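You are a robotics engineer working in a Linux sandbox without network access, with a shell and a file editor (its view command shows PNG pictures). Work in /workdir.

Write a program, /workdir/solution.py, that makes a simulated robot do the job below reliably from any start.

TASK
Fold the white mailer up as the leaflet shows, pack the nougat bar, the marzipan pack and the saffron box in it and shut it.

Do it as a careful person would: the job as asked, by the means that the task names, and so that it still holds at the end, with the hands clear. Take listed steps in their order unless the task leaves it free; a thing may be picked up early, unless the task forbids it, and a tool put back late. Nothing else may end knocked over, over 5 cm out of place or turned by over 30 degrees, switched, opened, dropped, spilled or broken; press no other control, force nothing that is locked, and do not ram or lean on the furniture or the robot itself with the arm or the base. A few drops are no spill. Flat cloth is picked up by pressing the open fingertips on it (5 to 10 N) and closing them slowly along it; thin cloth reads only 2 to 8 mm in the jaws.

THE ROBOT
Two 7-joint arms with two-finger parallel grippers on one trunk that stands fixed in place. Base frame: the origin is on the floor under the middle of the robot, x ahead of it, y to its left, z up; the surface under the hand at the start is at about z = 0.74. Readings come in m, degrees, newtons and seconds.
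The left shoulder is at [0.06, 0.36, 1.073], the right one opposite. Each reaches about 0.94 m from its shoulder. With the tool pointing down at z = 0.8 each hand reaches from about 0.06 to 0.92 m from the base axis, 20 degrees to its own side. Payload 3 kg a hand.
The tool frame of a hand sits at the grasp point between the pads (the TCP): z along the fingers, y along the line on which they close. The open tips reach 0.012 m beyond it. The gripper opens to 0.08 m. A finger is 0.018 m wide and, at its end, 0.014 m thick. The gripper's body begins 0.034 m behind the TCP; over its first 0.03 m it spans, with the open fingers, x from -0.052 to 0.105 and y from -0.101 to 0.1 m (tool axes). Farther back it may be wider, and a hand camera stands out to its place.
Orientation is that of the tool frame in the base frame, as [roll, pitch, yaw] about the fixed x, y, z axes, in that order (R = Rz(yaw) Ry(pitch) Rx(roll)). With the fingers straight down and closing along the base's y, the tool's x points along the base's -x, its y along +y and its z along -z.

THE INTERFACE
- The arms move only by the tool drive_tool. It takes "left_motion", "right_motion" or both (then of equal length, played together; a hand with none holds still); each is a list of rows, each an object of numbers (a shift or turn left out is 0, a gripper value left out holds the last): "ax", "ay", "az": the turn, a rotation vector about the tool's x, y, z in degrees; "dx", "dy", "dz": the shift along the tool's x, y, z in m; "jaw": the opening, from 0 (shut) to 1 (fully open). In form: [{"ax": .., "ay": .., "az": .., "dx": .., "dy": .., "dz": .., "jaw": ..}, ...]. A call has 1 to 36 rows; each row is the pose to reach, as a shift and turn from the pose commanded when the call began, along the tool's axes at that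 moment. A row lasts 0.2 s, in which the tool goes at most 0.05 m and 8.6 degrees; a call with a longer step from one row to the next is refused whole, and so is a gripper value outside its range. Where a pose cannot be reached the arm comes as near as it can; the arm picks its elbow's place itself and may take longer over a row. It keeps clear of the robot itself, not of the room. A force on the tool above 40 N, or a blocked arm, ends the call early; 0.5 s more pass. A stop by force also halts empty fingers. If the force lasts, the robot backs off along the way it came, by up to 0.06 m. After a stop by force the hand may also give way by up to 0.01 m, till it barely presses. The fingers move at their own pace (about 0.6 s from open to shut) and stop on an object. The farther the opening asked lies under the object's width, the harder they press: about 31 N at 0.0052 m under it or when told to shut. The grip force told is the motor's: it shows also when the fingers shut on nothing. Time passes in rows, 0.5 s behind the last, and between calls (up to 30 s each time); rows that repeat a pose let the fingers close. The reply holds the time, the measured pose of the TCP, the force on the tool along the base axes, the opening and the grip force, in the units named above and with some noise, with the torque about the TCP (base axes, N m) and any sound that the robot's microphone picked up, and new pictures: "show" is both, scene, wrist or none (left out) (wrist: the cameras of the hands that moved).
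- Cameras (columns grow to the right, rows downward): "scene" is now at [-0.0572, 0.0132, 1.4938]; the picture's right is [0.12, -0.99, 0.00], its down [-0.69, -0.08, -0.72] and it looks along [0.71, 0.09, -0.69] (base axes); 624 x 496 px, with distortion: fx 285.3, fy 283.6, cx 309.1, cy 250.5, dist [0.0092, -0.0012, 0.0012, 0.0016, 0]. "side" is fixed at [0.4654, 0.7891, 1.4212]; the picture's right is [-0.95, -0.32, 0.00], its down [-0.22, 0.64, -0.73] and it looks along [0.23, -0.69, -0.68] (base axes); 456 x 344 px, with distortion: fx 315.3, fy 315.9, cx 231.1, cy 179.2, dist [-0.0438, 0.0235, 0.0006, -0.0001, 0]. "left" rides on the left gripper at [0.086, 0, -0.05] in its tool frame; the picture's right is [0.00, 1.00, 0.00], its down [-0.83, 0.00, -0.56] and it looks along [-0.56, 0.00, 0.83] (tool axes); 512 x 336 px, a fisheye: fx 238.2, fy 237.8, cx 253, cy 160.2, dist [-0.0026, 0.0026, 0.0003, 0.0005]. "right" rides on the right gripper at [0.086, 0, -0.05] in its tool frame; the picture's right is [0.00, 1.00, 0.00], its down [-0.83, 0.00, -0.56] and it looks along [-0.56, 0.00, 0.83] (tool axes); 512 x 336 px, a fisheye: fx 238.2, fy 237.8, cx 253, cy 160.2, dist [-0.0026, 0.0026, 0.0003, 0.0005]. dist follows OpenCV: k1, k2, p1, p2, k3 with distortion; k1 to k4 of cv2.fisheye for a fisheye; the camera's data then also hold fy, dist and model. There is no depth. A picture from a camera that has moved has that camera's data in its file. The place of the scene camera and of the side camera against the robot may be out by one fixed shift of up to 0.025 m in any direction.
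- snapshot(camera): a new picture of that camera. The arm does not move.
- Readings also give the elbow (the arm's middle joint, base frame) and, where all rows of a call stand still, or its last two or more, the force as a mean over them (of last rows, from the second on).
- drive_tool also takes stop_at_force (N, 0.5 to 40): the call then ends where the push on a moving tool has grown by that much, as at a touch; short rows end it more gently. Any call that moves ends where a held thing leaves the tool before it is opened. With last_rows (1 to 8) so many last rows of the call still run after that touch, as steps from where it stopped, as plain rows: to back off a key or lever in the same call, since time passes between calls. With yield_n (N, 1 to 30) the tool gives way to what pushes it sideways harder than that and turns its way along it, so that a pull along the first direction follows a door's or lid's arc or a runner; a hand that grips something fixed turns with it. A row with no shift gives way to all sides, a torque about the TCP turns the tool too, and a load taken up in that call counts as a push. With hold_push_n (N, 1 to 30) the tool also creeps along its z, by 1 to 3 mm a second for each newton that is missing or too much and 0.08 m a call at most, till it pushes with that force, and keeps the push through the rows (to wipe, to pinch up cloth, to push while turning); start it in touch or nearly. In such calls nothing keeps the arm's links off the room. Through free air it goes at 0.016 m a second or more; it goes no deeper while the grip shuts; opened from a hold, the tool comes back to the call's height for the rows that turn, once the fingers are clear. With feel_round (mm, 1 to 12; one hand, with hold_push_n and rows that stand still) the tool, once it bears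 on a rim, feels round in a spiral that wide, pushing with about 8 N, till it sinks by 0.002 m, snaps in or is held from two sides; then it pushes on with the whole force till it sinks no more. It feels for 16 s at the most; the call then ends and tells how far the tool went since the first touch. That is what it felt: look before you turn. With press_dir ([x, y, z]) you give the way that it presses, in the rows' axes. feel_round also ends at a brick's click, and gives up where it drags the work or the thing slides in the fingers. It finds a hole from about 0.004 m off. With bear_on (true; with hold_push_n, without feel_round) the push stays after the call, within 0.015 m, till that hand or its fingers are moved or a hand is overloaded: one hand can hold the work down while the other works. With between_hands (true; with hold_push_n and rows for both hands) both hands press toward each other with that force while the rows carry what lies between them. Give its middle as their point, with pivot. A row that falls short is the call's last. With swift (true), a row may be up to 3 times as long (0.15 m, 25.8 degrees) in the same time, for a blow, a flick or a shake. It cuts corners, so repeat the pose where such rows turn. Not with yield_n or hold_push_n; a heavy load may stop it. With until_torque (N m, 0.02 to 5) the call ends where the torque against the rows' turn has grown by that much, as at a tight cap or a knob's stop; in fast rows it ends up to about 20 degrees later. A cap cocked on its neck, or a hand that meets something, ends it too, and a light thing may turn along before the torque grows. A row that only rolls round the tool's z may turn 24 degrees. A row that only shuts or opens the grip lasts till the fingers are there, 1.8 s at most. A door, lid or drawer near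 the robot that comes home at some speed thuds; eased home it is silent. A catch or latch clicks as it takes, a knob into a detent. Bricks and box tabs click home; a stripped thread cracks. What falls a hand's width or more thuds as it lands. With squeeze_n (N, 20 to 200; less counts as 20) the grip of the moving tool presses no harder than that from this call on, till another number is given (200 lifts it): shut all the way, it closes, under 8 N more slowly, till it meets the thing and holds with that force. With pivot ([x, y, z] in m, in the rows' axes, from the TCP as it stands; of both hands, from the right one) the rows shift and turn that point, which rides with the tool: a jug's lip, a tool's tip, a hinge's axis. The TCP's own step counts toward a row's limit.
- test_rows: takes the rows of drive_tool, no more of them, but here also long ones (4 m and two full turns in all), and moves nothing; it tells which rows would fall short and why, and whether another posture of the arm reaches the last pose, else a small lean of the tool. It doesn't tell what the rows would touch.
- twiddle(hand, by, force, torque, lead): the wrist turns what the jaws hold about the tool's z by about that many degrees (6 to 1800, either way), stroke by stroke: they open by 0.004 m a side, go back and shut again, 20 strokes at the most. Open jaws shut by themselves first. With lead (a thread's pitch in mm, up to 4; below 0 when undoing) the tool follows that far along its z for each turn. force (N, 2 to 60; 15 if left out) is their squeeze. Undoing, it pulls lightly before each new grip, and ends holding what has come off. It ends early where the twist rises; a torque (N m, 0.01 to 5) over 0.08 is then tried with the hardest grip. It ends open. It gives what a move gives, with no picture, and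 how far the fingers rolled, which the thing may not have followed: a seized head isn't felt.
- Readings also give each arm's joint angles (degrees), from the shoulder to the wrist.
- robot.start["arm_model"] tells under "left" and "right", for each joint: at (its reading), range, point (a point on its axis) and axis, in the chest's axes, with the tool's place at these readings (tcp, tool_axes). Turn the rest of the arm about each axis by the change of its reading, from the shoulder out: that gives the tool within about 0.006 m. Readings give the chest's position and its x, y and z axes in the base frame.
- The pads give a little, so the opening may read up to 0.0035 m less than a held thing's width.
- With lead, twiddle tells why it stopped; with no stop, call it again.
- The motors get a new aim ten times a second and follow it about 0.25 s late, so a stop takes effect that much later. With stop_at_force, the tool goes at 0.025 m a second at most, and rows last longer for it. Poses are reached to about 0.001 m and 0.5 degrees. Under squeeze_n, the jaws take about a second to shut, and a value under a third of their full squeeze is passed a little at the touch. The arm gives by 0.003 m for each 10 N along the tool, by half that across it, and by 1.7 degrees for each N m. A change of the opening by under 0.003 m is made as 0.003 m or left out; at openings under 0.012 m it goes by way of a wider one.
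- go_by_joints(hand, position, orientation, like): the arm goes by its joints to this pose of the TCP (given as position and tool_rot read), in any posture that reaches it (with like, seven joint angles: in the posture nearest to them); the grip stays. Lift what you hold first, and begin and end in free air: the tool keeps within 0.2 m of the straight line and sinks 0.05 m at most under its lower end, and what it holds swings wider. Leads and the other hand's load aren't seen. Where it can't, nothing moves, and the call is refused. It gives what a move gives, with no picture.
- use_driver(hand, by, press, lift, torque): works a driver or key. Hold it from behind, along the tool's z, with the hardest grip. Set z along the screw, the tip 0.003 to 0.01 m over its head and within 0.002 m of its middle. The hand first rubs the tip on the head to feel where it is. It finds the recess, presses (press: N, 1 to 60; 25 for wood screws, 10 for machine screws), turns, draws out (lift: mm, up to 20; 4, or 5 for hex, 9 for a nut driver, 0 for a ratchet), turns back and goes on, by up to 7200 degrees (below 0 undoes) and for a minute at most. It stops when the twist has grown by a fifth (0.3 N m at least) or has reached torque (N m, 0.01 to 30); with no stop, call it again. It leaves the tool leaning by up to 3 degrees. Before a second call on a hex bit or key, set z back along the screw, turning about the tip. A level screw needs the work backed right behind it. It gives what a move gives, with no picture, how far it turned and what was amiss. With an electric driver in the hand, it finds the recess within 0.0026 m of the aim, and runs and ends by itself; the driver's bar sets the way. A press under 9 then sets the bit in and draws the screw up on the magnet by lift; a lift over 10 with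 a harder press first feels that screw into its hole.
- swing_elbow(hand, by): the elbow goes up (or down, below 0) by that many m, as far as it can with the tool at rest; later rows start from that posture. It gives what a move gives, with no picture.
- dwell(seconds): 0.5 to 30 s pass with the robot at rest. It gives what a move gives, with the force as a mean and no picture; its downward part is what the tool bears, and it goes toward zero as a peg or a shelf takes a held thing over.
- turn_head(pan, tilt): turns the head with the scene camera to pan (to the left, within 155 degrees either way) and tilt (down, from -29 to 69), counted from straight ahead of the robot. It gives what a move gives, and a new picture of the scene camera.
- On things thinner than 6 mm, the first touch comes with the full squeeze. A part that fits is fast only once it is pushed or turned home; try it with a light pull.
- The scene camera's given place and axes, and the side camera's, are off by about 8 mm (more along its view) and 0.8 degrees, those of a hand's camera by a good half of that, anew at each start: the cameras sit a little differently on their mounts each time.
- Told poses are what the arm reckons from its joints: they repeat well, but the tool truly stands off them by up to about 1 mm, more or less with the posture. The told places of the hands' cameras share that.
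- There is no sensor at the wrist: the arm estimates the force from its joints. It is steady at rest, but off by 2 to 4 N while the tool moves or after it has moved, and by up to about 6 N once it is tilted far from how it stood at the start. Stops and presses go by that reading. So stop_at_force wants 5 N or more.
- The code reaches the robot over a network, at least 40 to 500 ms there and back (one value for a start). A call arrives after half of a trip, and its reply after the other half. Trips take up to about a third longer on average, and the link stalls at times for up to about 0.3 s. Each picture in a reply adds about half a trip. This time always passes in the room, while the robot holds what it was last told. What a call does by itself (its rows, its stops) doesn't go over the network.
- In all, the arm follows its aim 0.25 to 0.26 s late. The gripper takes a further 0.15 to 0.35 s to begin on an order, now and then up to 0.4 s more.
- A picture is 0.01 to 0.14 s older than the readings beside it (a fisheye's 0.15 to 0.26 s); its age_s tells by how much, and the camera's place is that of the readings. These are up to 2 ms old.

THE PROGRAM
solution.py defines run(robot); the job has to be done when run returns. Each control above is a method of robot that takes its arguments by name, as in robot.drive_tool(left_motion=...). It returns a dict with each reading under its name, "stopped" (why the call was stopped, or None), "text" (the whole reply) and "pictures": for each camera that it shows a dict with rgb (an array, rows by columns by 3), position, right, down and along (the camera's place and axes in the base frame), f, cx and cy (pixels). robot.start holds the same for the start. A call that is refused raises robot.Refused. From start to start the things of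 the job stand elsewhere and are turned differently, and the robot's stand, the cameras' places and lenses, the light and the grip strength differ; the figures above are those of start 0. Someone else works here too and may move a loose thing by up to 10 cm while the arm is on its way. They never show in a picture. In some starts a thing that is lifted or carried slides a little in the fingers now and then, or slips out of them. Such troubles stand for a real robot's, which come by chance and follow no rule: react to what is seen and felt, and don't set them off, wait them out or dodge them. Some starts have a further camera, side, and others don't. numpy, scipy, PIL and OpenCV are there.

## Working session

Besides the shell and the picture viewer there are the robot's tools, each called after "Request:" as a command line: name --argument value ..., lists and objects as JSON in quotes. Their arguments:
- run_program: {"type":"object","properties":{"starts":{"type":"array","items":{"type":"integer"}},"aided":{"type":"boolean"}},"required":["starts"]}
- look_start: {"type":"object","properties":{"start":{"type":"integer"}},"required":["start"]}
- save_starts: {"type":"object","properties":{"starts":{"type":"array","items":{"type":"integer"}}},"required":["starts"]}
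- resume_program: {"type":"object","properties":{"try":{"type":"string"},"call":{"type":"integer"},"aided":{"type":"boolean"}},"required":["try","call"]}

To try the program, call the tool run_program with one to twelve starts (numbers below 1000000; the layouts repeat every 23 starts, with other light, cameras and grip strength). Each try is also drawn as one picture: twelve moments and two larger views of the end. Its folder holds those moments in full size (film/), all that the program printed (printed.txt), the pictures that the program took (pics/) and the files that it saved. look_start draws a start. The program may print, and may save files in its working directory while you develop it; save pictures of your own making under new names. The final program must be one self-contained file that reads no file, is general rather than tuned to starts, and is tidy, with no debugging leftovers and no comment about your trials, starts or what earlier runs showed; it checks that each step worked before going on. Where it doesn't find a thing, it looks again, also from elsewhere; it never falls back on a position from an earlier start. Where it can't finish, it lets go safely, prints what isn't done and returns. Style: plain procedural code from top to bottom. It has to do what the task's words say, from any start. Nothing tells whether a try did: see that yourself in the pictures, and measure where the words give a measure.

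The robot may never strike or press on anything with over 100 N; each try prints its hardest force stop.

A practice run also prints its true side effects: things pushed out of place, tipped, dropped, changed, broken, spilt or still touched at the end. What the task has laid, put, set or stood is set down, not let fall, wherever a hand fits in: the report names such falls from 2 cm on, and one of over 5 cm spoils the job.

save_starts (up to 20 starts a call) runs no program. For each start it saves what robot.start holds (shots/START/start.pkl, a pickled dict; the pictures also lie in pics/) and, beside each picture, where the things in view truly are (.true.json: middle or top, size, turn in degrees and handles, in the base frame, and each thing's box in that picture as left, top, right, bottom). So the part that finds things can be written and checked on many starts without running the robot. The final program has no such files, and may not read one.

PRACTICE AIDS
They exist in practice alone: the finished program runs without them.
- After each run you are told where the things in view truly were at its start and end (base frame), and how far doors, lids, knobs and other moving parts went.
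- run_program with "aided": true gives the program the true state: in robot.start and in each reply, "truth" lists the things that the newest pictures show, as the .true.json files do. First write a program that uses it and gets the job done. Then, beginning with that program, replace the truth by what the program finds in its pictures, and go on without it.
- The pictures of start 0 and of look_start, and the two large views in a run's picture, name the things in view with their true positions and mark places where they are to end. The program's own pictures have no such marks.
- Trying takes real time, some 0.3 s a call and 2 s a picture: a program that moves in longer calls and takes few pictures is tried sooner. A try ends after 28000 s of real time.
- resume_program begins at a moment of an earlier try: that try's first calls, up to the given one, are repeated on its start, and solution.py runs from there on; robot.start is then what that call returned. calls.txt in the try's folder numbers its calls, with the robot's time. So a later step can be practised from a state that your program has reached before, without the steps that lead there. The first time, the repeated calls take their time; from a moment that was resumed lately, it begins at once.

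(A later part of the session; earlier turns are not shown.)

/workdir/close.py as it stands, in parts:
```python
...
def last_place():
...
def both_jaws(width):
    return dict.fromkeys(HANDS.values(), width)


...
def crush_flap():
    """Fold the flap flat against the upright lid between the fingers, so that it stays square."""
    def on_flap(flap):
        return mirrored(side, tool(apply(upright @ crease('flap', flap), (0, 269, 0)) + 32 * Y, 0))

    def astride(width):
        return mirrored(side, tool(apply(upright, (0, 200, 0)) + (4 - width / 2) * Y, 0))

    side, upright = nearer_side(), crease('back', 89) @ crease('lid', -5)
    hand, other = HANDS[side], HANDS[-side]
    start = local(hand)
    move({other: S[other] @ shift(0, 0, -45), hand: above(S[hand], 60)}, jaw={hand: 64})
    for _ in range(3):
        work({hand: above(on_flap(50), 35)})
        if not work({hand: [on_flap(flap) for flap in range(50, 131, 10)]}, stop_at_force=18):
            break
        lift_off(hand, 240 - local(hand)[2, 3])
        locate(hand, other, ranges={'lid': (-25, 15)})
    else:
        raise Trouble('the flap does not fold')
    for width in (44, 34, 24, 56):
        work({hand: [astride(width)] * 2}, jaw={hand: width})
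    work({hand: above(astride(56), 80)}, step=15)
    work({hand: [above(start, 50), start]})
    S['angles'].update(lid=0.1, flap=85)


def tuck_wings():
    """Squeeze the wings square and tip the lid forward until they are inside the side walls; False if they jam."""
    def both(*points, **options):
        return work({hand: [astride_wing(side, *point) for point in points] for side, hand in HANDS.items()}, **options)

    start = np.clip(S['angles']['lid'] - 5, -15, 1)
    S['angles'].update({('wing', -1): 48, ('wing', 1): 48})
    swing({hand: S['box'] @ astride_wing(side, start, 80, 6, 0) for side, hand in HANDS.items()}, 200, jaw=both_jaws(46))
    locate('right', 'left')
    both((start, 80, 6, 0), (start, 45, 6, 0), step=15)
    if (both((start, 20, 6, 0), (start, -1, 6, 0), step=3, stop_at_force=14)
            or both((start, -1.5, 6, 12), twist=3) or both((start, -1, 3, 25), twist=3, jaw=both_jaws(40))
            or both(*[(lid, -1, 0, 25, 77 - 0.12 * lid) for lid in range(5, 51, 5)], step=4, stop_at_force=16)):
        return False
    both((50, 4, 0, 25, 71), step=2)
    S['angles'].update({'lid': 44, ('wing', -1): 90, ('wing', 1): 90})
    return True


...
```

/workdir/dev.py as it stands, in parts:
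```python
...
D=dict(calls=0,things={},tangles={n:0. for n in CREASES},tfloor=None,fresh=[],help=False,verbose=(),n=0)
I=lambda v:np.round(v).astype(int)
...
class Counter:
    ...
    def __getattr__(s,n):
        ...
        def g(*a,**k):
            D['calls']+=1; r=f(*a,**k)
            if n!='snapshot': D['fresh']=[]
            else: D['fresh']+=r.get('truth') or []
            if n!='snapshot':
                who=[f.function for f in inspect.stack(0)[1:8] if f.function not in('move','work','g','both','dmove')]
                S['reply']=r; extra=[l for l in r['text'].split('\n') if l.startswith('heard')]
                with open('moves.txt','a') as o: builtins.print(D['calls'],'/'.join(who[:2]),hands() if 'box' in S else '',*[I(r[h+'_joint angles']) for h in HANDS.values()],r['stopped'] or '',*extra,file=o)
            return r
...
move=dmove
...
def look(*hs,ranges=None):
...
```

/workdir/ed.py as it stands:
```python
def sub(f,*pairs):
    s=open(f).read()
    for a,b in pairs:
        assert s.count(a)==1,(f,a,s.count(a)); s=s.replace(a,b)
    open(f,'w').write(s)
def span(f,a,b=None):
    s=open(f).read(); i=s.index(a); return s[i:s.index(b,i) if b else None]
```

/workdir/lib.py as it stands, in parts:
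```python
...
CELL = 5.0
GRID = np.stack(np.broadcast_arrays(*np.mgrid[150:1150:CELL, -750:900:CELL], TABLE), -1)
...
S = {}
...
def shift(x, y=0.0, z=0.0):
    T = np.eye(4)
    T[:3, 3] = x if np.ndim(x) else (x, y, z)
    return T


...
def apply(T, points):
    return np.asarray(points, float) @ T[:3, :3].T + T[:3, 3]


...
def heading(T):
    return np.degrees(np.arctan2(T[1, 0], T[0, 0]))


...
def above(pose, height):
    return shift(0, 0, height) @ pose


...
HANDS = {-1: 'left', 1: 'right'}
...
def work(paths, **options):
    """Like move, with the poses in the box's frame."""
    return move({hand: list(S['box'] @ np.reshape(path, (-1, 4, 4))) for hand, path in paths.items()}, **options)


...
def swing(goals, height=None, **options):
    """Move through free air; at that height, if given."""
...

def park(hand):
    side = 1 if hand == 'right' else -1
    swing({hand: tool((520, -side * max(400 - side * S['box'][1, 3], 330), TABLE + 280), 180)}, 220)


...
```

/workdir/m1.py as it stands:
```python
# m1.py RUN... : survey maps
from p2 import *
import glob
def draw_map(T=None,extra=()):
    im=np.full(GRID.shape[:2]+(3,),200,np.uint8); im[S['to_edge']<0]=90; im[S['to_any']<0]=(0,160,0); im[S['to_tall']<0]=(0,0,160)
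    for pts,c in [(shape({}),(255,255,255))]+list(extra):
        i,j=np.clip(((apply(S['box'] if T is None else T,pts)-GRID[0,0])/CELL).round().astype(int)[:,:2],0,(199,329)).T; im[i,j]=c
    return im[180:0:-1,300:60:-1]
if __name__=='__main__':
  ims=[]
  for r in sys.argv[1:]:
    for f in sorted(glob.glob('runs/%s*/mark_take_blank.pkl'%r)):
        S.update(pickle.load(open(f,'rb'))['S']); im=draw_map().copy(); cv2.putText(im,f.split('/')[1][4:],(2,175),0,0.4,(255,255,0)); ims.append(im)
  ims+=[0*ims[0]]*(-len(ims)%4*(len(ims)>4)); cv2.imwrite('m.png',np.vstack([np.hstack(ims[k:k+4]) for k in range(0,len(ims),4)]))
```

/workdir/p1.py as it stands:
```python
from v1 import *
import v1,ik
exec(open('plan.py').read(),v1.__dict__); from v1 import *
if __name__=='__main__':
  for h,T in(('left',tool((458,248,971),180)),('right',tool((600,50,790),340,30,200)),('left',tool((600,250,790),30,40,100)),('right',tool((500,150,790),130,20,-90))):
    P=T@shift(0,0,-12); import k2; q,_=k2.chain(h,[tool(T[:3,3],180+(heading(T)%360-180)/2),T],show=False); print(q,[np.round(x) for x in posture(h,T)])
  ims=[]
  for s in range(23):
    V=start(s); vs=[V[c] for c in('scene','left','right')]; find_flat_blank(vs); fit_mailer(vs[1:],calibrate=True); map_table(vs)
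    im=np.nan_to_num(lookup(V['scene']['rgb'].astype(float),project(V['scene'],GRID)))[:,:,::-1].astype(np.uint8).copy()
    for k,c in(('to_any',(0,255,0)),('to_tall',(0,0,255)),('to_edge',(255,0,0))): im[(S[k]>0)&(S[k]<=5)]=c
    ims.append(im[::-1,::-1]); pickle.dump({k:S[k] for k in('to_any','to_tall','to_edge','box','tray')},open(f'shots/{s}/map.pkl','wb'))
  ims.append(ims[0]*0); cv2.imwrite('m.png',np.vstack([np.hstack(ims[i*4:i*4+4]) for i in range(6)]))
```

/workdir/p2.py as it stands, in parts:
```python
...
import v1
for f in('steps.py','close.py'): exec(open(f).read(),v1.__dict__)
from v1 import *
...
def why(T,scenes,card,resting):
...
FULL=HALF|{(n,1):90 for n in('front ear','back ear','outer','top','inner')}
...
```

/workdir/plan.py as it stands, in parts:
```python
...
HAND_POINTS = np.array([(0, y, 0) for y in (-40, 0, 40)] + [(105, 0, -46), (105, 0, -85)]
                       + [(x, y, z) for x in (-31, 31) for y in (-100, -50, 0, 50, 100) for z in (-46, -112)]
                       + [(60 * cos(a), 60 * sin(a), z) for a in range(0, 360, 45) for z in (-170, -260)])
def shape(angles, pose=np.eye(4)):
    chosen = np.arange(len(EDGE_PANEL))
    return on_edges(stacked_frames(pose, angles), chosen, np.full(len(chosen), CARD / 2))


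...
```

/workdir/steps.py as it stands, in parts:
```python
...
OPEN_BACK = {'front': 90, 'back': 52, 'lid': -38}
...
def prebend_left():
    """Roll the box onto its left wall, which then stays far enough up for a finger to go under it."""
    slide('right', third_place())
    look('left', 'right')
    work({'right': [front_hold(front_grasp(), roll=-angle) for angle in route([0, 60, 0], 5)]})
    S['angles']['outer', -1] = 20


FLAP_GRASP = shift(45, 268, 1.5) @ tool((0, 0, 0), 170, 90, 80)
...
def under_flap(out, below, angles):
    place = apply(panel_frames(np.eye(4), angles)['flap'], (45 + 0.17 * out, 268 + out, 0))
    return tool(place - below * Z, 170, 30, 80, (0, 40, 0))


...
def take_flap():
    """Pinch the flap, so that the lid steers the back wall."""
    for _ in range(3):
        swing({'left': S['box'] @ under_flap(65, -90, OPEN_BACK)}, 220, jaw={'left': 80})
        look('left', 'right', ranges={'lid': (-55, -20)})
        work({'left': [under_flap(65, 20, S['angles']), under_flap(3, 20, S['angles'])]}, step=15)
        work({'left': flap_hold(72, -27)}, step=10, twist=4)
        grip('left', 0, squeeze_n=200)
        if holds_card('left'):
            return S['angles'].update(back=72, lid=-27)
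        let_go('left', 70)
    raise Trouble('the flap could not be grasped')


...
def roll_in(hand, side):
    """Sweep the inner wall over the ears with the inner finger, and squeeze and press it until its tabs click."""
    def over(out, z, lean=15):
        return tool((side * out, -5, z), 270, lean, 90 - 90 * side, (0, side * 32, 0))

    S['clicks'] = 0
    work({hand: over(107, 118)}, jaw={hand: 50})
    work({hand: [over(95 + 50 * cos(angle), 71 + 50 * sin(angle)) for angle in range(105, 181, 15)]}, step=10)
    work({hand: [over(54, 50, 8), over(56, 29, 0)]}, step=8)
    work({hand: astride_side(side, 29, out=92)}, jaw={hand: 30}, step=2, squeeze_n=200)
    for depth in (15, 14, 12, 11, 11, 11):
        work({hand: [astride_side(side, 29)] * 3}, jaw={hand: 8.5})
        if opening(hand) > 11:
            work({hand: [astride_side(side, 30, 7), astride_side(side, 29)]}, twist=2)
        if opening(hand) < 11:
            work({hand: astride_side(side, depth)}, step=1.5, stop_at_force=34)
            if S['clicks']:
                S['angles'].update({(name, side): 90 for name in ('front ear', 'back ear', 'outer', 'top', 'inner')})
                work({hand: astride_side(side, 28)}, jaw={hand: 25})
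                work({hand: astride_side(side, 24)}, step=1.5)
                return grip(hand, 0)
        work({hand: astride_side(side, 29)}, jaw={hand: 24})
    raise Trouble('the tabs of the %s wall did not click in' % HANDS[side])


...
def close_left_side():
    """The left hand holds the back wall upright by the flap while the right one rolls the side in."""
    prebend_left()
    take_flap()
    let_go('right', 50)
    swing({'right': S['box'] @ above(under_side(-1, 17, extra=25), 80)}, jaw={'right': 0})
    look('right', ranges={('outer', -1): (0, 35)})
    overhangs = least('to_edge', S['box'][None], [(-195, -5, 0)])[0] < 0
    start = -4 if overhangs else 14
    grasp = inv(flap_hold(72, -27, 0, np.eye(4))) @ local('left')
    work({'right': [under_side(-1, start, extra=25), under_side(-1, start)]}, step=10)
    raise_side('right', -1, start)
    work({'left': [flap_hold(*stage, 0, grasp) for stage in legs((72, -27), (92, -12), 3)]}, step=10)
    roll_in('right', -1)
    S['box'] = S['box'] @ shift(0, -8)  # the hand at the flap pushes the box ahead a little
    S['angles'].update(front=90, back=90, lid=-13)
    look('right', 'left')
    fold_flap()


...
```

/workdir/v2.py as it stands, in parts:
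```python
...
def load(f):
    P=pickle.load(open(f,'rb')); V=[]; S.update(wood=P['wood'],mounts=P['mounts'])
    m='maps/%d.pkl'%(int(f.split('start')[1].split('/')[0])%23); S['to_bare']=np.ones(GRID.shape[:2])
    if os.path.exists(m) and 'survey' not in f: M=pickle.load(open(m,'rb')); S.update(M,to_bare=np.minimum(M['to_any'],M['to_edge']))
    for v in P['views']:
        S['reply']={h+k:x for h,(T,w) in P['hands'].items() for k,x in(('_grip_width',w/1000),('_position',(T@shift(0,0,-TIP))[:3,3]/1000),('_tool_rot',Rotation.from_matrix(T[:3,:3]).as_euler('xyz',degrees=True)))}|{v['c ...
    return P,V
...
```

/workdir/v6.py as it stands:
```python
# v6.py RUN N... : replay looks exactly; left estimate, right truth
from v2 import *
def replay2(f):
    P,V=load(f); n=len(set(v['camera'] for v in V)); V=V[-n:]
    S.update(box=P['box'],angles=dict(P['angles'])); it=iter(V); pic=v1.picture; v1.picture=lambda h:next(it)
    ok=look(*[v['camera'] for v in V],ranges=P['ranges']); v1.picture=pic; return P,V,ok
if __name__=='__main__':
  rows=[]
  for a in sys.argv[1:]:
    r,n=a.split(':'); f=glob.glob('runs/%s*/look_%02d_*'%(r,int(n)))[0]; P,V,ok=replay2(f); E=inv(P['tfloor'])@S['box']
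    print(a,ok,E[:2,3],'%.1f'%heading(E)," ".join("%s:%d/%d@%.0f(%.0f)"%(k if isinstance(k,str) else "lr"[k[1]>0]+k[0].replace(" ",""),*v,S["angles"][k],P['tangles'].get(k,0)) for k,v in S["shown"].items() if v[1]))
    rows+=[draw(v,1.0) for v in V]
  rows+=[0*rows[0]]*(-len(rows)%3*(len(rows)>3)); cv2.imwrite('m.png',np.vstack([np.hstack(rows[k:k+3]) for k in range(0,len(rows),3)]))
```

```bash
cd /workdir && cat m2.py; python3 v6.py 105_start41:$(ls runs/105_start41/look_*close_left* | head -1 | sed -E 's/.*look_([0-9]+).*/\1/') 104_start33:$(ls runs/104_start33/look_*close_left* | head -1 | sed -E 's/.*look_([0-9]+).*/\1/') 105_start60:$(ls runs/105_start60/look_*close_left* | head -1 | sed -E 's/.*look_([0-9]+).*/\1/') | cut -c1-400; cp m.png m1.png; python3 m2.py 105_start60; python3 - <<'E'
import cv2,numpy as np
a=cv2.imread('m1.png'); b=cv2.imread('m.png'); b=cv2.resize(b,None,fx=min(1,a.shape[1]/b.shape[1],520/b.shape[0]),fy=min(1,a.shape[1]/b.shape[1],520/b.shape[0])); c=np.zeros((b.shape[0],a.shape[1],3),np.uint8); c[:,:b.shape[1]]=b; cv2.imwrite('m.png',np.vstack([a,c]))
E
```

```text
# m2.py RUN... : redo survey maps from saved pictures
from m1 import *
from v2 import load
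import os
ims=[]
for r in sys.argv[1:]:
    for f in sorted(glob.glob('runs/%s*/look_01_survey.pkl'%r)):
        P,V=load(f); S['box']=P['box']; map_table(V); n=int(f.split('start')[1].split('/')[0]); os.makedirs('maps',exist_ok=True)
        pickle.dump({k:S[k] for k in('box','to_tall','to_any','to_edge','tray')},open('maps/%d.pkl'%(n%23),'wb'))
        im=draw_map().copy(); cv2.putText(im,'%d/%d'%(n,n%23),(2,175),0,0.4,(255,255,0)); ims.append(im)
ims+=[0*ims[0]]*(-len(ims)%5*(len(ims)>5)); cv2.imwrite('m.png',np.vstack([np.hstack(ims[k:k+5]) for k in range(0,len(ims),5)]))
105_start41:11 True [8.6 8.6] -1.1 floor:0/1@0(0) lfrontear:0/3@81(84) lbackear:17/17@63(62) louter:13/22@20(21) linner:27/31@0(-0) lwing:9/9@0(1) rfrontear:4/12@-21(-20) rbackear:7/15@0(1) router:1/1@0(2) rinner:10/10@0(0) rwing:0/4@0(0)
104_start33:11 True [1.7 1.7] 0.3 floor:1/1@0(0) front:4/4@90(89) lfrontear:1/2@83(85) lbackear:17/18@61(61) louter:11/12@8(-0) lwing:0/9@0(1) rfrontear:11/15@-16(-15) rbackear:8/8@0(-1) router:1/1@0(3) rinner:10/10@0(1)
105_start60:11 True [5.2 8.8] -0.1 floor:1/1@0(0) lfrontear:0/2@79(81) lbackear:17/17@60(60) louter:11/22@19(19) linner:25/36@0(1) lwing:10/10@0(1) rfrontear:13/13@-18(-16) rbackear:15/15@0(1) router:1/1@0(2) rinner:10/10@0(0) rwing:7/7@0(0)
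```

View /workdir/m.png

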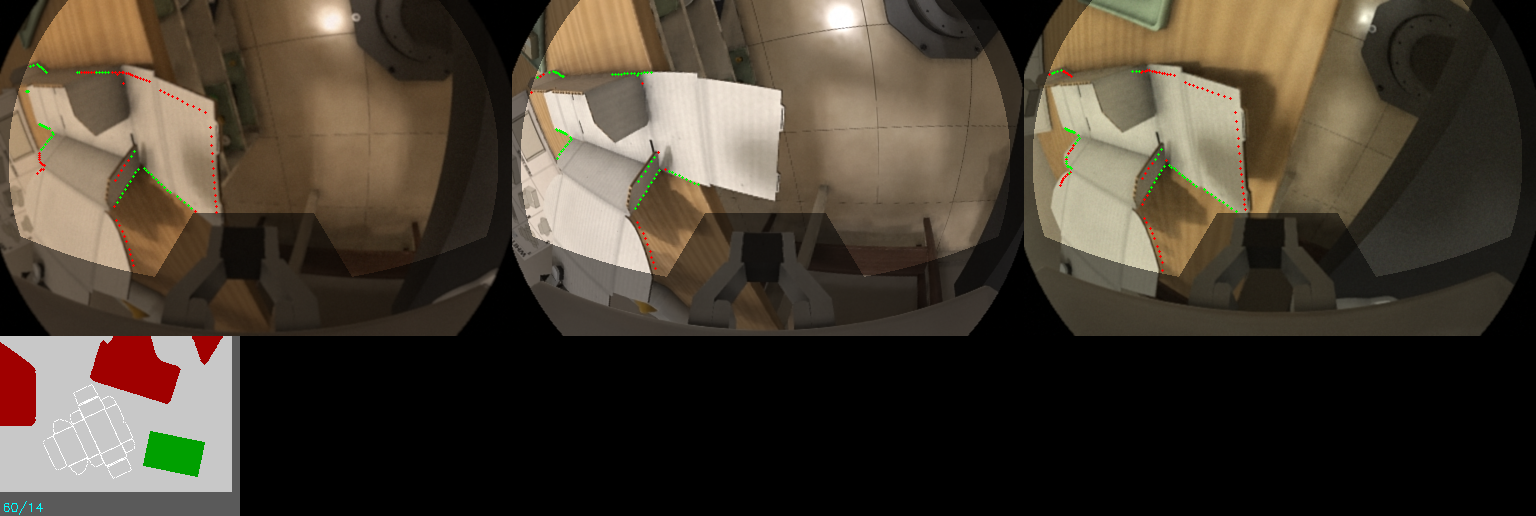

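```bash
cd /workdir && python3 - <<'E'
from ed import sub
sub('steps.py',
('''    S['angles']['outer', -1] = 20
''','''    S['angles']['outer', -1] = 20
    look('left', 'right', ranges={('outer', -1): (0, 35)})
'''),
('''    """Pinch the flap, so that the lid steers the back wall."""
    for _ in range(3):
        swing({'left': S['box'] @ under_flap(65, -90, OPEN_BACK)}, 220, jaw={'left': 80})
        look('left', 'right', ranges={'lid': (-55, -20)})
''','''    """Pinch the flap, so that the lid steers the back wall. The right hand keeps the box in its place."""
    box = S['box']
    for _ in range(3):
        swing({'left': box @ under_flap(65, -90, OPEN_BACK)}, 220, jaw={'left': 80})
        look('left', 'right', ranges={'lid': (-55, -20)})
        S['box'] = box
'''),
('''    look('right', ranges={('outer', -1): (0, 35)})
    overhangs''','''    overhangs'''),
("(0, side * 32, 0))","(0, side * 36, 0))"),
("work({hand: over(107, 118)}, jaw={hand: 50})","work({hand: over(107, 118)}, jaw={hand: 58})"))
E
grep -E "fold_wings|tuck_wings|swing/tuck_flap|crush" runs/104_start27/moves.txt runs/105_start38/moves.txt -h | sed -E 's/F\[[^]]*\]//g; s/ +/ /g' | cut -c1-150 | awk 'NR%17==3||NR%17==4||NR%17==5||NR%17==6||/swing|85 [0-9] 9/'; cat p2.py; python3 m2.py 104_start27 104_start29 104_start33 104_start34 105_start38 105_start41 105_start56; ls maps | tr '\n' ' '
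```

```text
247 fold_wings/play l[-114 78 122] w3 r[111 69 128] w3 [ 31 41 -37 104 74 84 -110] [ 47 33 -22 109 83 41 -82] 
248 fold_wings/play l[-105 46 130] w3 r[107 46 130] w3 [ 57 24 -44 132 113 37 -120] [ 55 30 -21 114 121 17 -114] 
250 let_go_both/fold_wings l[-142 13 177] w40 r[142 13 175] w40 [ 58 9 -48 140 102 31 -119] [ 56 18 -22 124 117 15 -114] 
254 crush_flap/play l[-165 -11 208] w40 r[143 16 236] w64 [ 58 -3 -50 145 92 25 -114] [ 55 10 -20 127 100 11 -98] 
263 swing/tuck_wings l[-174 53 141] w46 r[175 53 140] w46 [ 34 37 -45 111 73 86 -135] [ 34 30 -20 112 76 62 -122] 
271 tuck_wings/shut_lid l[-85 6 95] w40 r[84 6 95] w40 [ 45 32 -40 123 78 67 -173] [ 42 33 -14 113 81 46 -158] 
272 tuck_wings/shut_lid l[-90 6 95] w40 r[88 5 95] w40 [ 45 32 -40 122 78 67 -173] [ 41 33 -14 113 81 46 -159] 
274 swing/tuck_flap l[-90 7 94] w40 r[ 12 -33 215] w43 [ 44 32 -40 122 78 67 -173] [ 75 27 -34 104 14 51 -54] 
244 pinch_wings/fold_wings l[-114 90 115] w80 r[114 91 114] w80 [ 18 39 -35 110 66 93 -113] [ -2 64 41 75 24 64 -73] 
263 swing/tuck_wings l[-174 53 141] w46 r[174 53 140] w46 [ 108 -31 -122 131 30 50 -118] [-27 53 59 112 14 31 -88] 
267 tuck_wings/shut_lid l[-140 53 139] w46 r[139 53 139] w46 [ 110 -32 -120 132 31 46 -116] [-21 54 58 109 14 30 -86] 
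268 tuck_wings/shut_lid l[-94 53 139] w46 r[ 94 53 139] w46 [ 114 -33 -119 133 33 42 -114] [-15 56 56 105 13 28 -83] 
269 tuck_wings/shut_lid l[-90 54 139] w46 r[ 89 54 139] w46 [ 118 -37 -123 126 24 52 -115] [-13 60 56 96 9 42 -88] 
271 tuck_wings/shut_lid l[-85 7 95] w40 r[84 7 96] w40 [ 109 -39 -114 144 21 25 -146] [ -15 58 56 113 -3 18 -108] 
274 swing/tuck_flap l[-13 -32 214] w43 r[89 7 95] w40 [ 41 -8 -20 146 -9 38 -54] [ -16 58 56 114 -4 18 -108] 
from p1 import *
import v1
for f in('steps.py','close.py'): exec(open(f).read(),v1.__dict__)
from v1 import *
old=v1.best_place; LOG=[]
def bp(liked,yaws,*needs,**k):
    T=old(liked,yaws,*needs,**k); LOG.append((T,needs,liked)); return T
v1.best_place=bp
def why(T,scenes,card,resting):
    P=T[None]; pts=np.vstack([card]+[apply(H,HAND_POINTS) for sc in scenes for ps in sc.values() for H in ps]); o=[]
    for n,v,w in(('any',least('to_any',P,pts[pts[:,2]<36])[0],20),('tall',least('to_tall',P,pts[pts[:,2]<290])[0],32),('edge',least('to_edge',P,[(u,v,0) for u,v in resting])[0],12)):
        if v<w: o.append('%s%.0f'%(n,v))
    for i,sc in enumerate(scenes):
      for h,ps in sc.items():
        s=strain(h,T@np.array(ps)); k=s.argmax()
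        if s[k]>0.6:
            w,sp,tw,be,ro=posture(h,T@ps[k]); w=w[0]; o.append('%s%d.%d:%.1f(sp%.0f tw%.0f be%.0f ro%.0f x%.0f f%.0f)'%(h[0],i,k,s[k],sp,tw,be,ro,w[0],np.linalg.norm(w-SHOULDERS[h]*(1,-1,1))))
      if len(sc)==2:
        l,r=[posture(h,T@np.array(sc[h]))[0].reshape(-1,3) for h in HANDS.values()]; g=np.linalg.norm(l[:,None]-r,axis=2).min()
        if g<175: o.append('gap%d:%.0f'%(i,g))
    return ' '.join(o)
HALF=dict.fromkeys(PANELS,0)|dict(front=88,back=89,lid=-55,flap=52)|{(n,-1):90 for n in('front ear','back ear','outer','top','inner')}
FULL=HALF|{(n,1):90 for n in('front ear','back ear','outer','top','inner')}
def plans():
    LOG.clear(); first_place(); second_place(); third_place(); S['angles']=HALF; fourth_place(); S['angles']=FULL; last_place(); return list(LOG)
if __name__=='__main__':
  S.update(pickle.load(open('maps/%s.pkl'%(sys.argv[1] if sys.argv[1:] else 2),'rb'))); t=time.time()
  for T,needs,liked in plans():
    print(liked,'nominal:',why(level(liked,liked[2]),*needs),'| chosen',T[:2,3],round(heading(T)),why(T,*needs))
  print(time.time()-t)
10.pkl 11.pkl 12.pkl 14.pkl 15.pkl 16.pkl 17.pkl 18.pkl 2.pkl 3.pkl 4.pkl 6.pkl 8.pkl 
```

```bash
cd /workdir; cat ik.py | head -50; python3 p2.py 14
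```

```text
import pickle,numpy as np
from scipy.spatial.transform import Rotation as Rot
from scipy.optimize import least_squares
ST=pickle.load(open('/workdir/shots/2/start.pkl','rb')); M=ST['arm_model']; C=np.array([0,0,1.073])
def rod(a,t):
    K=np.array([[0,-a[2],a[1]],[a[2],0,-a[0]],[-a[1],a[0],0]]); return np.eye(3)+np.sin(t)*K+(1-np.cos(t))*K@K
def fk(h,q,pts=False):
    m=M[h]; R=np.eye(3); t=np.zeros(3); P=[];A=[]
    for i in range(7):
        p=np.array(m['point'][i]); a=np.array(m['axis'][i]); a=a/np.linalg.norm(a)
        P.append(R@p+t+C); A.append(R@a)
        r=rod(a,np.radians(q[i]-m['at'][i])); t=t+R@(p-r@p); R=R@r
    out=R@np.array(m['tcp'])+t+C, R@np.array(m['tool_axes']).T
    return out+(np.array(P),np.array(A)) if pts else out
def ik(h,pose,q0,n=60):
    lo,hi=np.array(M[h]['range']).T; q=np.array(q0,float); mid=(lo+hi)/2; half=(hi-lo)/2
    for it in range(n):
        p,R,P,A=fk(h,q,True)
        e=np.r_[pose[0]-p,0.2*Rot.from_matrix(pose[1]@R.T).as_rotvec()]
        J=np.vstack([np.cross(A,p-P).T,0.2*A.T])
        x=(q-mid)/half; g=-0.5*x**9; g[2]-=0.1*x[2]
        Ji=J.T@np.linalg.inv(J@J.T+1e-4*np.eye(6))
        d=Ji@e+((np.eye(7)-Ji@J)@g if it<n-8 else 0)
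        d*=min(1,0.3/np.abs(d).max()); q=np.clip(q+np.degrees(d),lo,hi)
    return q,np.linalg.norm(e)*1000
def chain(h,poses,q0=None,show=True):
    from base import lerp,nsteps
    q=np.array(q0 if q0 is not None else M[h]['at'],float); a=fk(h,q); worst=0
    for b in poses:
        n=nsteps(a,b,0.08,15)
        for i in range(n): q,e=ik(h,lerp(a,b,(i+1)/n),q,20 if i<n-1 else 40)
        a=b; worst=max(worst,e)
        if show: print(h,np.round(q).astype(int),'err %.1f'%e,'elbow',np.round(fk(h,q,True)[2][3],2),'wrist',np.round(fk(h,q,True)[2][4],2))
    return q,worst
(570, 80, -20) nominal: any-59 tall-59 l1.4:3.3(sp341 tw-131 be46 ro-111 x386 f714) | chosen [498. 188.] -30 l1.4:3.1(sp297 tw-97 be56 ro-110 x349 f824)
(620, 90, -75) nominal: any-14 tall-123 gap0:158 | chosen [560. 270.] -65 tall18 l0.4:1.5(sp314 tw-14 be24 ro-76 x367 f772) gap0:158
(565, 30, -15) nominal: any-70 tall-70 | chosen [505. 150.] 15 r0.1:1.0(sp409 tw-76 be15 ro32 x242 f415)
(580, 150, 100) nominal: tall-21 l1.6:2.5(sp421 tw-47 be28 ro-221 x471 f881) | chosen [544. 174.] 100 tall22 l1.6:2.8(sp396 tw-49 be27 ro133 x442 f885)
(570, 100, -90) nominal: any-49 tall-51 l0.1:2.1(sp416 tw-112 be56 ro-214 x470 f817) r0.1:5.9(sp470 tw136 be45 ro-216 x473 f655) | chosen [438. 184.] -90 tall-11 l0.1:4.9(sp305 tw-101 be63 ro-222 x350 f846) r0.1:13.3(sp420 tw160 be44 ro133 x357 f524) l1.0:1.0(sp383 tw0 be15 ro36 x362 f591) l4.0:0.9(sp339 tw76 be16 ro93 x389 f741)
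2.237509250640869
```

```bash
cd /workdir && cat > t4.py <<'E'
from p2 import *
ims=[]
for k in sys.argv[1:]:
    S.update(pickle.load(open('maps/%s.pkl'%k,'rb'))); LOG.clear(); S['angles']=FULL; T=last_place(); _,needs,liked=LOG[0]; scenes,card,resting=needs
    im=np.full(GRID.shape[:2]+(3,),200,np.uint8); im[S['to_any']<0]=(0,160,0); im[S['to_tall']<0]=(0,0,160); im[S['to_edge']<0]=90
    im=cv2.resize(im,None,fx=3,fy=3,interpolation=0)
    pts=np.vstack([card]+[apply(H,HAND_POINTS) for sc in scenes for ps in sc.values() for H in ps])
    for p,w in zip(pts,apply(T,pts)):
        if p[2]<290: c=((w[:2]-GRID[0,0,:2])/CELL*3).astype(int); cv2.circle(im,(c[1],c[0]),1,(0,0,0) if p[2]<90 else (255,0,0) if p[2]<190 else (0,200,255),-1)
    ims.append(im[::-1,::-1][100:,150:-150]); print(k,T[:2,3],round(heading(T)),why(T,*needs))
cv2.imwrite('m.png',np.hstack(ims))
E
python3 t4.py 14 15; python3 - <<'E'
import json,glob
for f in glob.glob('/workdir/shots/14/pics/*.true.json'):
    J=json.load(open(f)); J=J if isinstance(J,list) else J.get('things')
    print({t['name']:(t['centre'],t.get('size'),t.get('yaw')) for t in J if 'mailer' not in t['name'] and t['name'][:3] not in('nou','mar','saf','goo')})
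E
```

```text
14 [438. 184.] -90 tall-11 l0.1:4.9(sp305 tw-101 be63 ro-222 x350 f846) r0.1:13.3(sp420 tw160 be44 ro133 x357 f524) l1.0:1.0(sp383 tw0 be15 ro36 x362 f591) l4.0:0.9(sp339 tw76 be16 ro93 x389 f741)
15 [522. 184.] -80 tall15 l0.1:3.4(sp340 tw-114 be59 ro-220 x390 f842) r0.1:4.5(sp500 tw132 be43 ro-212 x463 f595)
{}
{}
{}
{}
```

View /workdir/m.png

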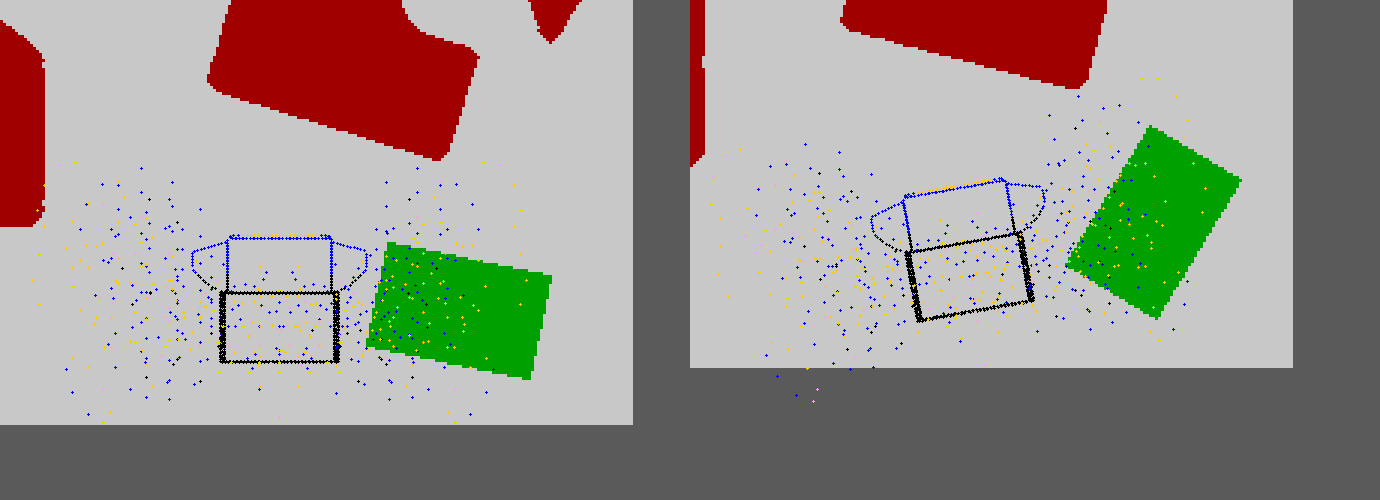

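```bash
cd /workdir && python3 - <<'E'
from ed import sub
sub('lib.py',
('''def park(hand):''','''def elbows_up():
    for hand in HANDS.values():
        S['reply'] = S['robot'].swing_elbow(hand=hand, by=0.3)


def park(hand):'''))
sub('close.py',
('''    move({other: S[other] @ shift(0, 0, -45), hand: above(S[hand], 60)}, jaw={hand: 64})
''','''    move({other: S[other] @ shift(0, 0, -45), hand: above(S[hand], 60)}, jaw={hand: 64})
    elbows_up()
'''),
('''jaw=both_jaws(46))
''','''jaw=both_jaws(46))
    elbows_up()
'''))
sub('dev.py',("extra=[l for l in r['text'].split('\\n') if l.startswith('heard')]","extra=[l for l in r['text'].split('\\n') if l.startswith('heard')]+[I(np.array(r[h+'_elbow'])*1000) for h in HANDS.values() if D.get('elbows')]"))
E
./mk "elbows=True" 105_start60 crush_flap
```

```text
105_start60 call 259
```

Request:
resume_program --try "105_start60" --call 259 --aided true

```text
start 60: the program ran to its end; ended at 572 s after 43 calls; force stops 0; side effects: none; picture: runs/106_start60/film.png
truly, at the start (base frame, m): white mailer middle [0.574, 0.239, 0.741], turned 25.0 degrees; nougat bar middle [0.481, -0.03, 0.754], turned -10.0 degrees; white mailer inside top [0.573, 0.242, 0.743], turned 25.0 degrees; marzipan pack middle [0.466, -0.114, 0.755], turned -10.0 degrees; saffron box middle [0.452, -0.198, 0.754], turned -10.0 degrees; goods tray middle [0.466, -0.114, 0.746], turned -10.0 degrees; white mailer back wall middle [0.536, 0.32, 0.741], turned to -0.0 degrees (shut 90.0, open 0.0); white mailer left back ear middle [0.428, 0.268, 0.741], turned to 0.0 degrees (shut 90.0, open 0.0); white mailer lid middle [0.499, 0.4, 0.741], turned to -0.0 degrees (shut 90.0, open 0.0); white mailer left lid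 wing middle [0.398, 0.353, 0.741], turned to 0.0 degrees (shut 90.0, open 0.0); white mailer left outer wall middle [0.454, 0.183, 0.741], turned to -0.0 degrees (shut 90.0, open 0.0); white mailer left wall top middle [0.421, 0.167, 0.741], turned to 0.0 degrees (shut 90.0, open 0.0); white mailer left front ear middle [0.503, 0.108, 0.741], turned to -0.0 degrees (shut 90.0, open 0.0); white mailer right back ear middle [0.646, 0.37, 0.741], turned to 0.0 degrees (shut 90.0, open 0.0); white mailer tuck flap middle [0.463, 0.477, 0.741], turned to -0.0 degrees (shut 90.0, open 0.0); white mailer left inner wall middle [0.388, 0.152, 0.741], turned to 0.0 degrees (shut 90.0, open 0.0)
truly, at the end (base frame, m): white mailer middle [0.449, 0.184, 0.741], turned -89.0 degrees; nougat bar middle [0.456, 0.184, 0.769], turned 89.0 degrees; white mailer inside top [0.453, 0.184, 0.743], turned -89.0 degrees; marzipan pack middle [0.452, 0.219, 0.752], turned 1.0 degrees; saffron box middle [0.442, 0.147, 0.751], turned -1.0 degrees; white mailer right wall top middle [0.45, 0.089, 0.808], turned to 90.6 degrees (shut 90.0, open 0.0); white mailer lid middle [0.449, 0.184, 0.807], turned to 90.6 degrees (shut 90.0, open 0.0); white mailer right lid wing middle [0.451, 0.097, 0.782], turned to 89.1 degrees (shut 90.0, open 0.0); white mailer right inner wall middle [0.45, 0.093, 0.775], turned to 88.8 degrees (shut 90.0, open 0.0); white mailer right outer wall middle [0.45, 0.086, 0.775], turned to 89.6 degrees (shut 90.0, open 0.0); white mailer right front ear middle [0.418, 0.089, 0.774], turned to 89.5 degrees (shut 90.0, open 0.0); white mailer right back ear middle [0.481, 0.089, 0.773], turned to 89.5 degrees (shut 90.0, open 0.0); white mailer tuck flap middle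 [0.395, 0.184, 0.775], turned to 89.1 degrees (shut 90.0, open 0.0); white mailer front wall middle [0.392, 0.183, 0.775], turned to 89.2 degrees (shut 90.0, open 0.0); white mailer back wall middle [0.505, 0.185, 0.775], turned to 91.1 degrees (shut 90.0, open 0.0); white mailer left wall top middle [0.448, 0.279, 0.809], turned to 88.0 degrees (shut 90.0, open 0.0)
truly, parts that move: white mailer back wall turns from 90 (shut) to 0 (open) degrees: -0 at the start, -0 to 91.1 on the way, 91.1 at the end; white mailer left back ear turns from 90 (shut) to 0 (open) degrees: 0 at the start, 0 to 119.2 on the way, 89.5 at the end; white mailer lid turns from 90 (shut) to 0 (open) degrees: -0 at the start, -90.7 to 90.6 on the way, 90.6 at the end; white mailer left lid wing turns from 90 (shut) to 0 (open) degrees: 0 at the start, -2.6 to 92.5 on the way, 89.1 at the end; white mailer left outer wall turns from 90 (shut) to 0 (open) degrees: -0 at the start, -0 to 90.4 on the way, 89.6 at the end; white mailer left wall top turns from 90 (shut) to 0 (open) degrees: 0 at the start, 0 to 92.9 on the way, 88 at the end; white mailer left front ear turns from 90 (shut) to 0 (open) degrees: -0 at the start, -37.2 to 160.7 on the way, 89.5 at the end; white mailer right back ear turns from 90 (shut) to 0 (open) degrees: 0 at the start, 0 to 172 on the way, 89.5 at the end
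```

```bash
cd /workdir; grep -E "elbows|swing|85 +[0-9] +9|crush_flap/play" runs/106_start60/moves.txt | sed -E 's/F\[[^]]*\]//g; s/ +/ /g' | cut -c1-190; cat runs/106_start60/log.txt | cut -c1-200
```

```text
260 crush_flap/play l[-168 -7 207] w40 r[140 11 236] w64 [ 98 74 -108 169 109 100 -111] [ 1 7 46 150 8 -21 -4] [ 94 55 1185] [ 155 -299 1379]
261 elbows_up/crush_flap l[-168 -6 207] w40 r[140 11 236] w64 [ 152 26 -159 168 86 44 -117] [ 1 7 46 150 8 -21 -4] [ 13 301 1391] [ 156 -299 1379]
262 elbows_up/crush_flap l[-168 -6 207] w40 r[140 11 236] w64 [ 151 26 -159 168 86 45 -117] [ 1 7 46 150 8 -21 -4] [ 13 301 1391] [ 156 -299 1379]
263 crush_flap/play l[-168 -6 207] w40 r[ -1 77 239] w64 [ 151 26 -159 168 86 45 -117] [ 26 38 32 81 -21 67 -30] [ 13 301 1391] [ 266 -212 1278]
264 crush_flap/play l[-168 -6 207] w40 r[ 0 70 159] w64 [ 151 26 -159 168 86 45 -117] [ 26 42 30 86 -24 58 -28] [ 13 301 1391] [ 279 -205 1259]
265 crush_flap/play l[-168 -6 207] w40 r[ 0 49 145] w44 [ 151 26 -159 168 86 45 -117] [ 27 41 30 91 -24 55 -26] [ 13 301 1391] [ 274 -205 1265]
266 crush_flap/play l[-168 -6 207] w40 r[ 0 54 144] w32 [ 151 26 -159 168 86 45 -117] [ 27 42 30 90 -24 55 -26] [ 13 301 1391] [ 277 -205 1262]
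267 crush_flap/play l[-168 -6 207] w40 r[ 1 59 144] w23 [ 151 26 -159 168 86 45 -117] [ 27 42 30 89 -24 56 -27] [ 13 301 1391] [ 278 -204 1259]
268 crush_flap/play l[-168 -6 207] w40 r[ 0 42 144] w57 [ 151 26 -159 168 86 45 -117] [ 27 40 30 92 -24 54 -25] [ 13 301 1391] [ 272 -206 1268]
269 crush_flap/play l[-168 -6 207] w40 r[ 0 43 224] w56 [ 151 26 -159 168 86 45 -117] [ 26 34 33 90 -20 62 -27] [ 13 301 1391] [ 253 -218 1295]
270 crush_flap/play l[-168 -6 207] w40 r[141 11 176] w56 [ 151 26 -159 168 86 45 -117] [ 15 18 33 149 12 -31 -10] [ 13 300 1391] [ 208 -274 1351]
271 swing/tuck_wings l[-176 53 138] w46 r[174 52 140] w46 [ 124 -16 -141 137 42 60 -133] [-48 76 72 131 -54 22 -35] [ 187 456 1358] [ 327 -540 1124]
272 elbows_up/tuck_wings l[-175 53 138] w46 r[174 52 139] w46 [ 124 -16 -141 137 42 60 -133] [-48 76 72 131 -54 22 -35] [ 186 455 1359] [ 327 -540 1124]
273 elbows_up/tuck_wings l[-175 53 138] w46 r[174 52 140] w46 [ 124 -16 -141 138 42 60 -133] [ -16 28 49 130 66 29 -119] [ 186 455 1359] [ 264 -353 1328]
281 tuck_wings/shut_lid l[-85 6 96] w40 r[85 6 95] w41 [ 120 -17 -123 150 50 39 -172] [ -7 43 56 126 54 5 -145] [ 189 442 1362] [ 315 -323 1273]
284 swing/tuck_flap l[-89 6 95] w40 r[ 12 -31 215] w40 [ 121 -17 -124 149 50 40 -172] [ 36 23 24 106 -17 52 -22] [ 189 443 1361] [ 196 -222 1336]
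294 swing/press_lid l[-154 14 140] w40 r[ -1 -35 120] w0 [ 113 -6 -126 148 47 55 -173] [ 36 34 24 105 -18 46 -21] [ 152 409 1382] [ 233 -193 1294]
296 swing/shut_lid l[-154 14 140] w40 r[ 91 -10 215] w0 [ 112 -6 -126 148 47 55 -173] [ 25 15 27 117 -9 50 -34] [ 152 409 1382] [ 184 -262 1359]
297 swing/park l[-398 85 281] w40 r[ 91 -10 215] w0 [ 64 39 -99 126 41 68 -56] [ 25 15 27 117 -9 50 -34] [ 214 227 1328] [ 184 -262 1359]
276 tuck_wings ok 63/94 was [ 2 -4] 0 err [-0.5 -0.1] -0.6    
287 tuck_flap ok 63/66 was [0 4] -1 err [-1.1 -2.1] -0.1   FW=90 L=40(+5) 
299 shut_lid ok 93/95 was [-2 -8] 0 err [-1.2 -0.9] -0.1   FW=89 L=91(-4) 
299 END
302 end l[-399   75  281] F[ 0  0 -2] w40 r[ 90 -17 215] F[0 1 2] w0 box [1 1 0] [0 0 0] | FW=89 L=91 TF=89 rW=89 mar[-35   3  12] saf[37 -7 11] nou[ 0  7 29]
```

```bash
cd /workdir && python3 - <<'E'
from ed import sub
sub('lib.py',
('''def elbows_up():
    for hand in HANDS.values():
        S['reply'] = S['robot'].swing_elbow(hand=hand, by=0.3)
''','''def elbows_up():
    """Raise an elbow that has sunk, before it gets in the other arm's way."""
    for hand in HANDS.values():
        height = S['reply'][hand + '_elbow'][2]
        if height < 1.24:
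            S['reply'] = S['robot'].swing_elbow(hand=hand, by=1.34 - height)
'''))
E
./mk "goods=True,elbows=True"
```

```text
(no output)
```

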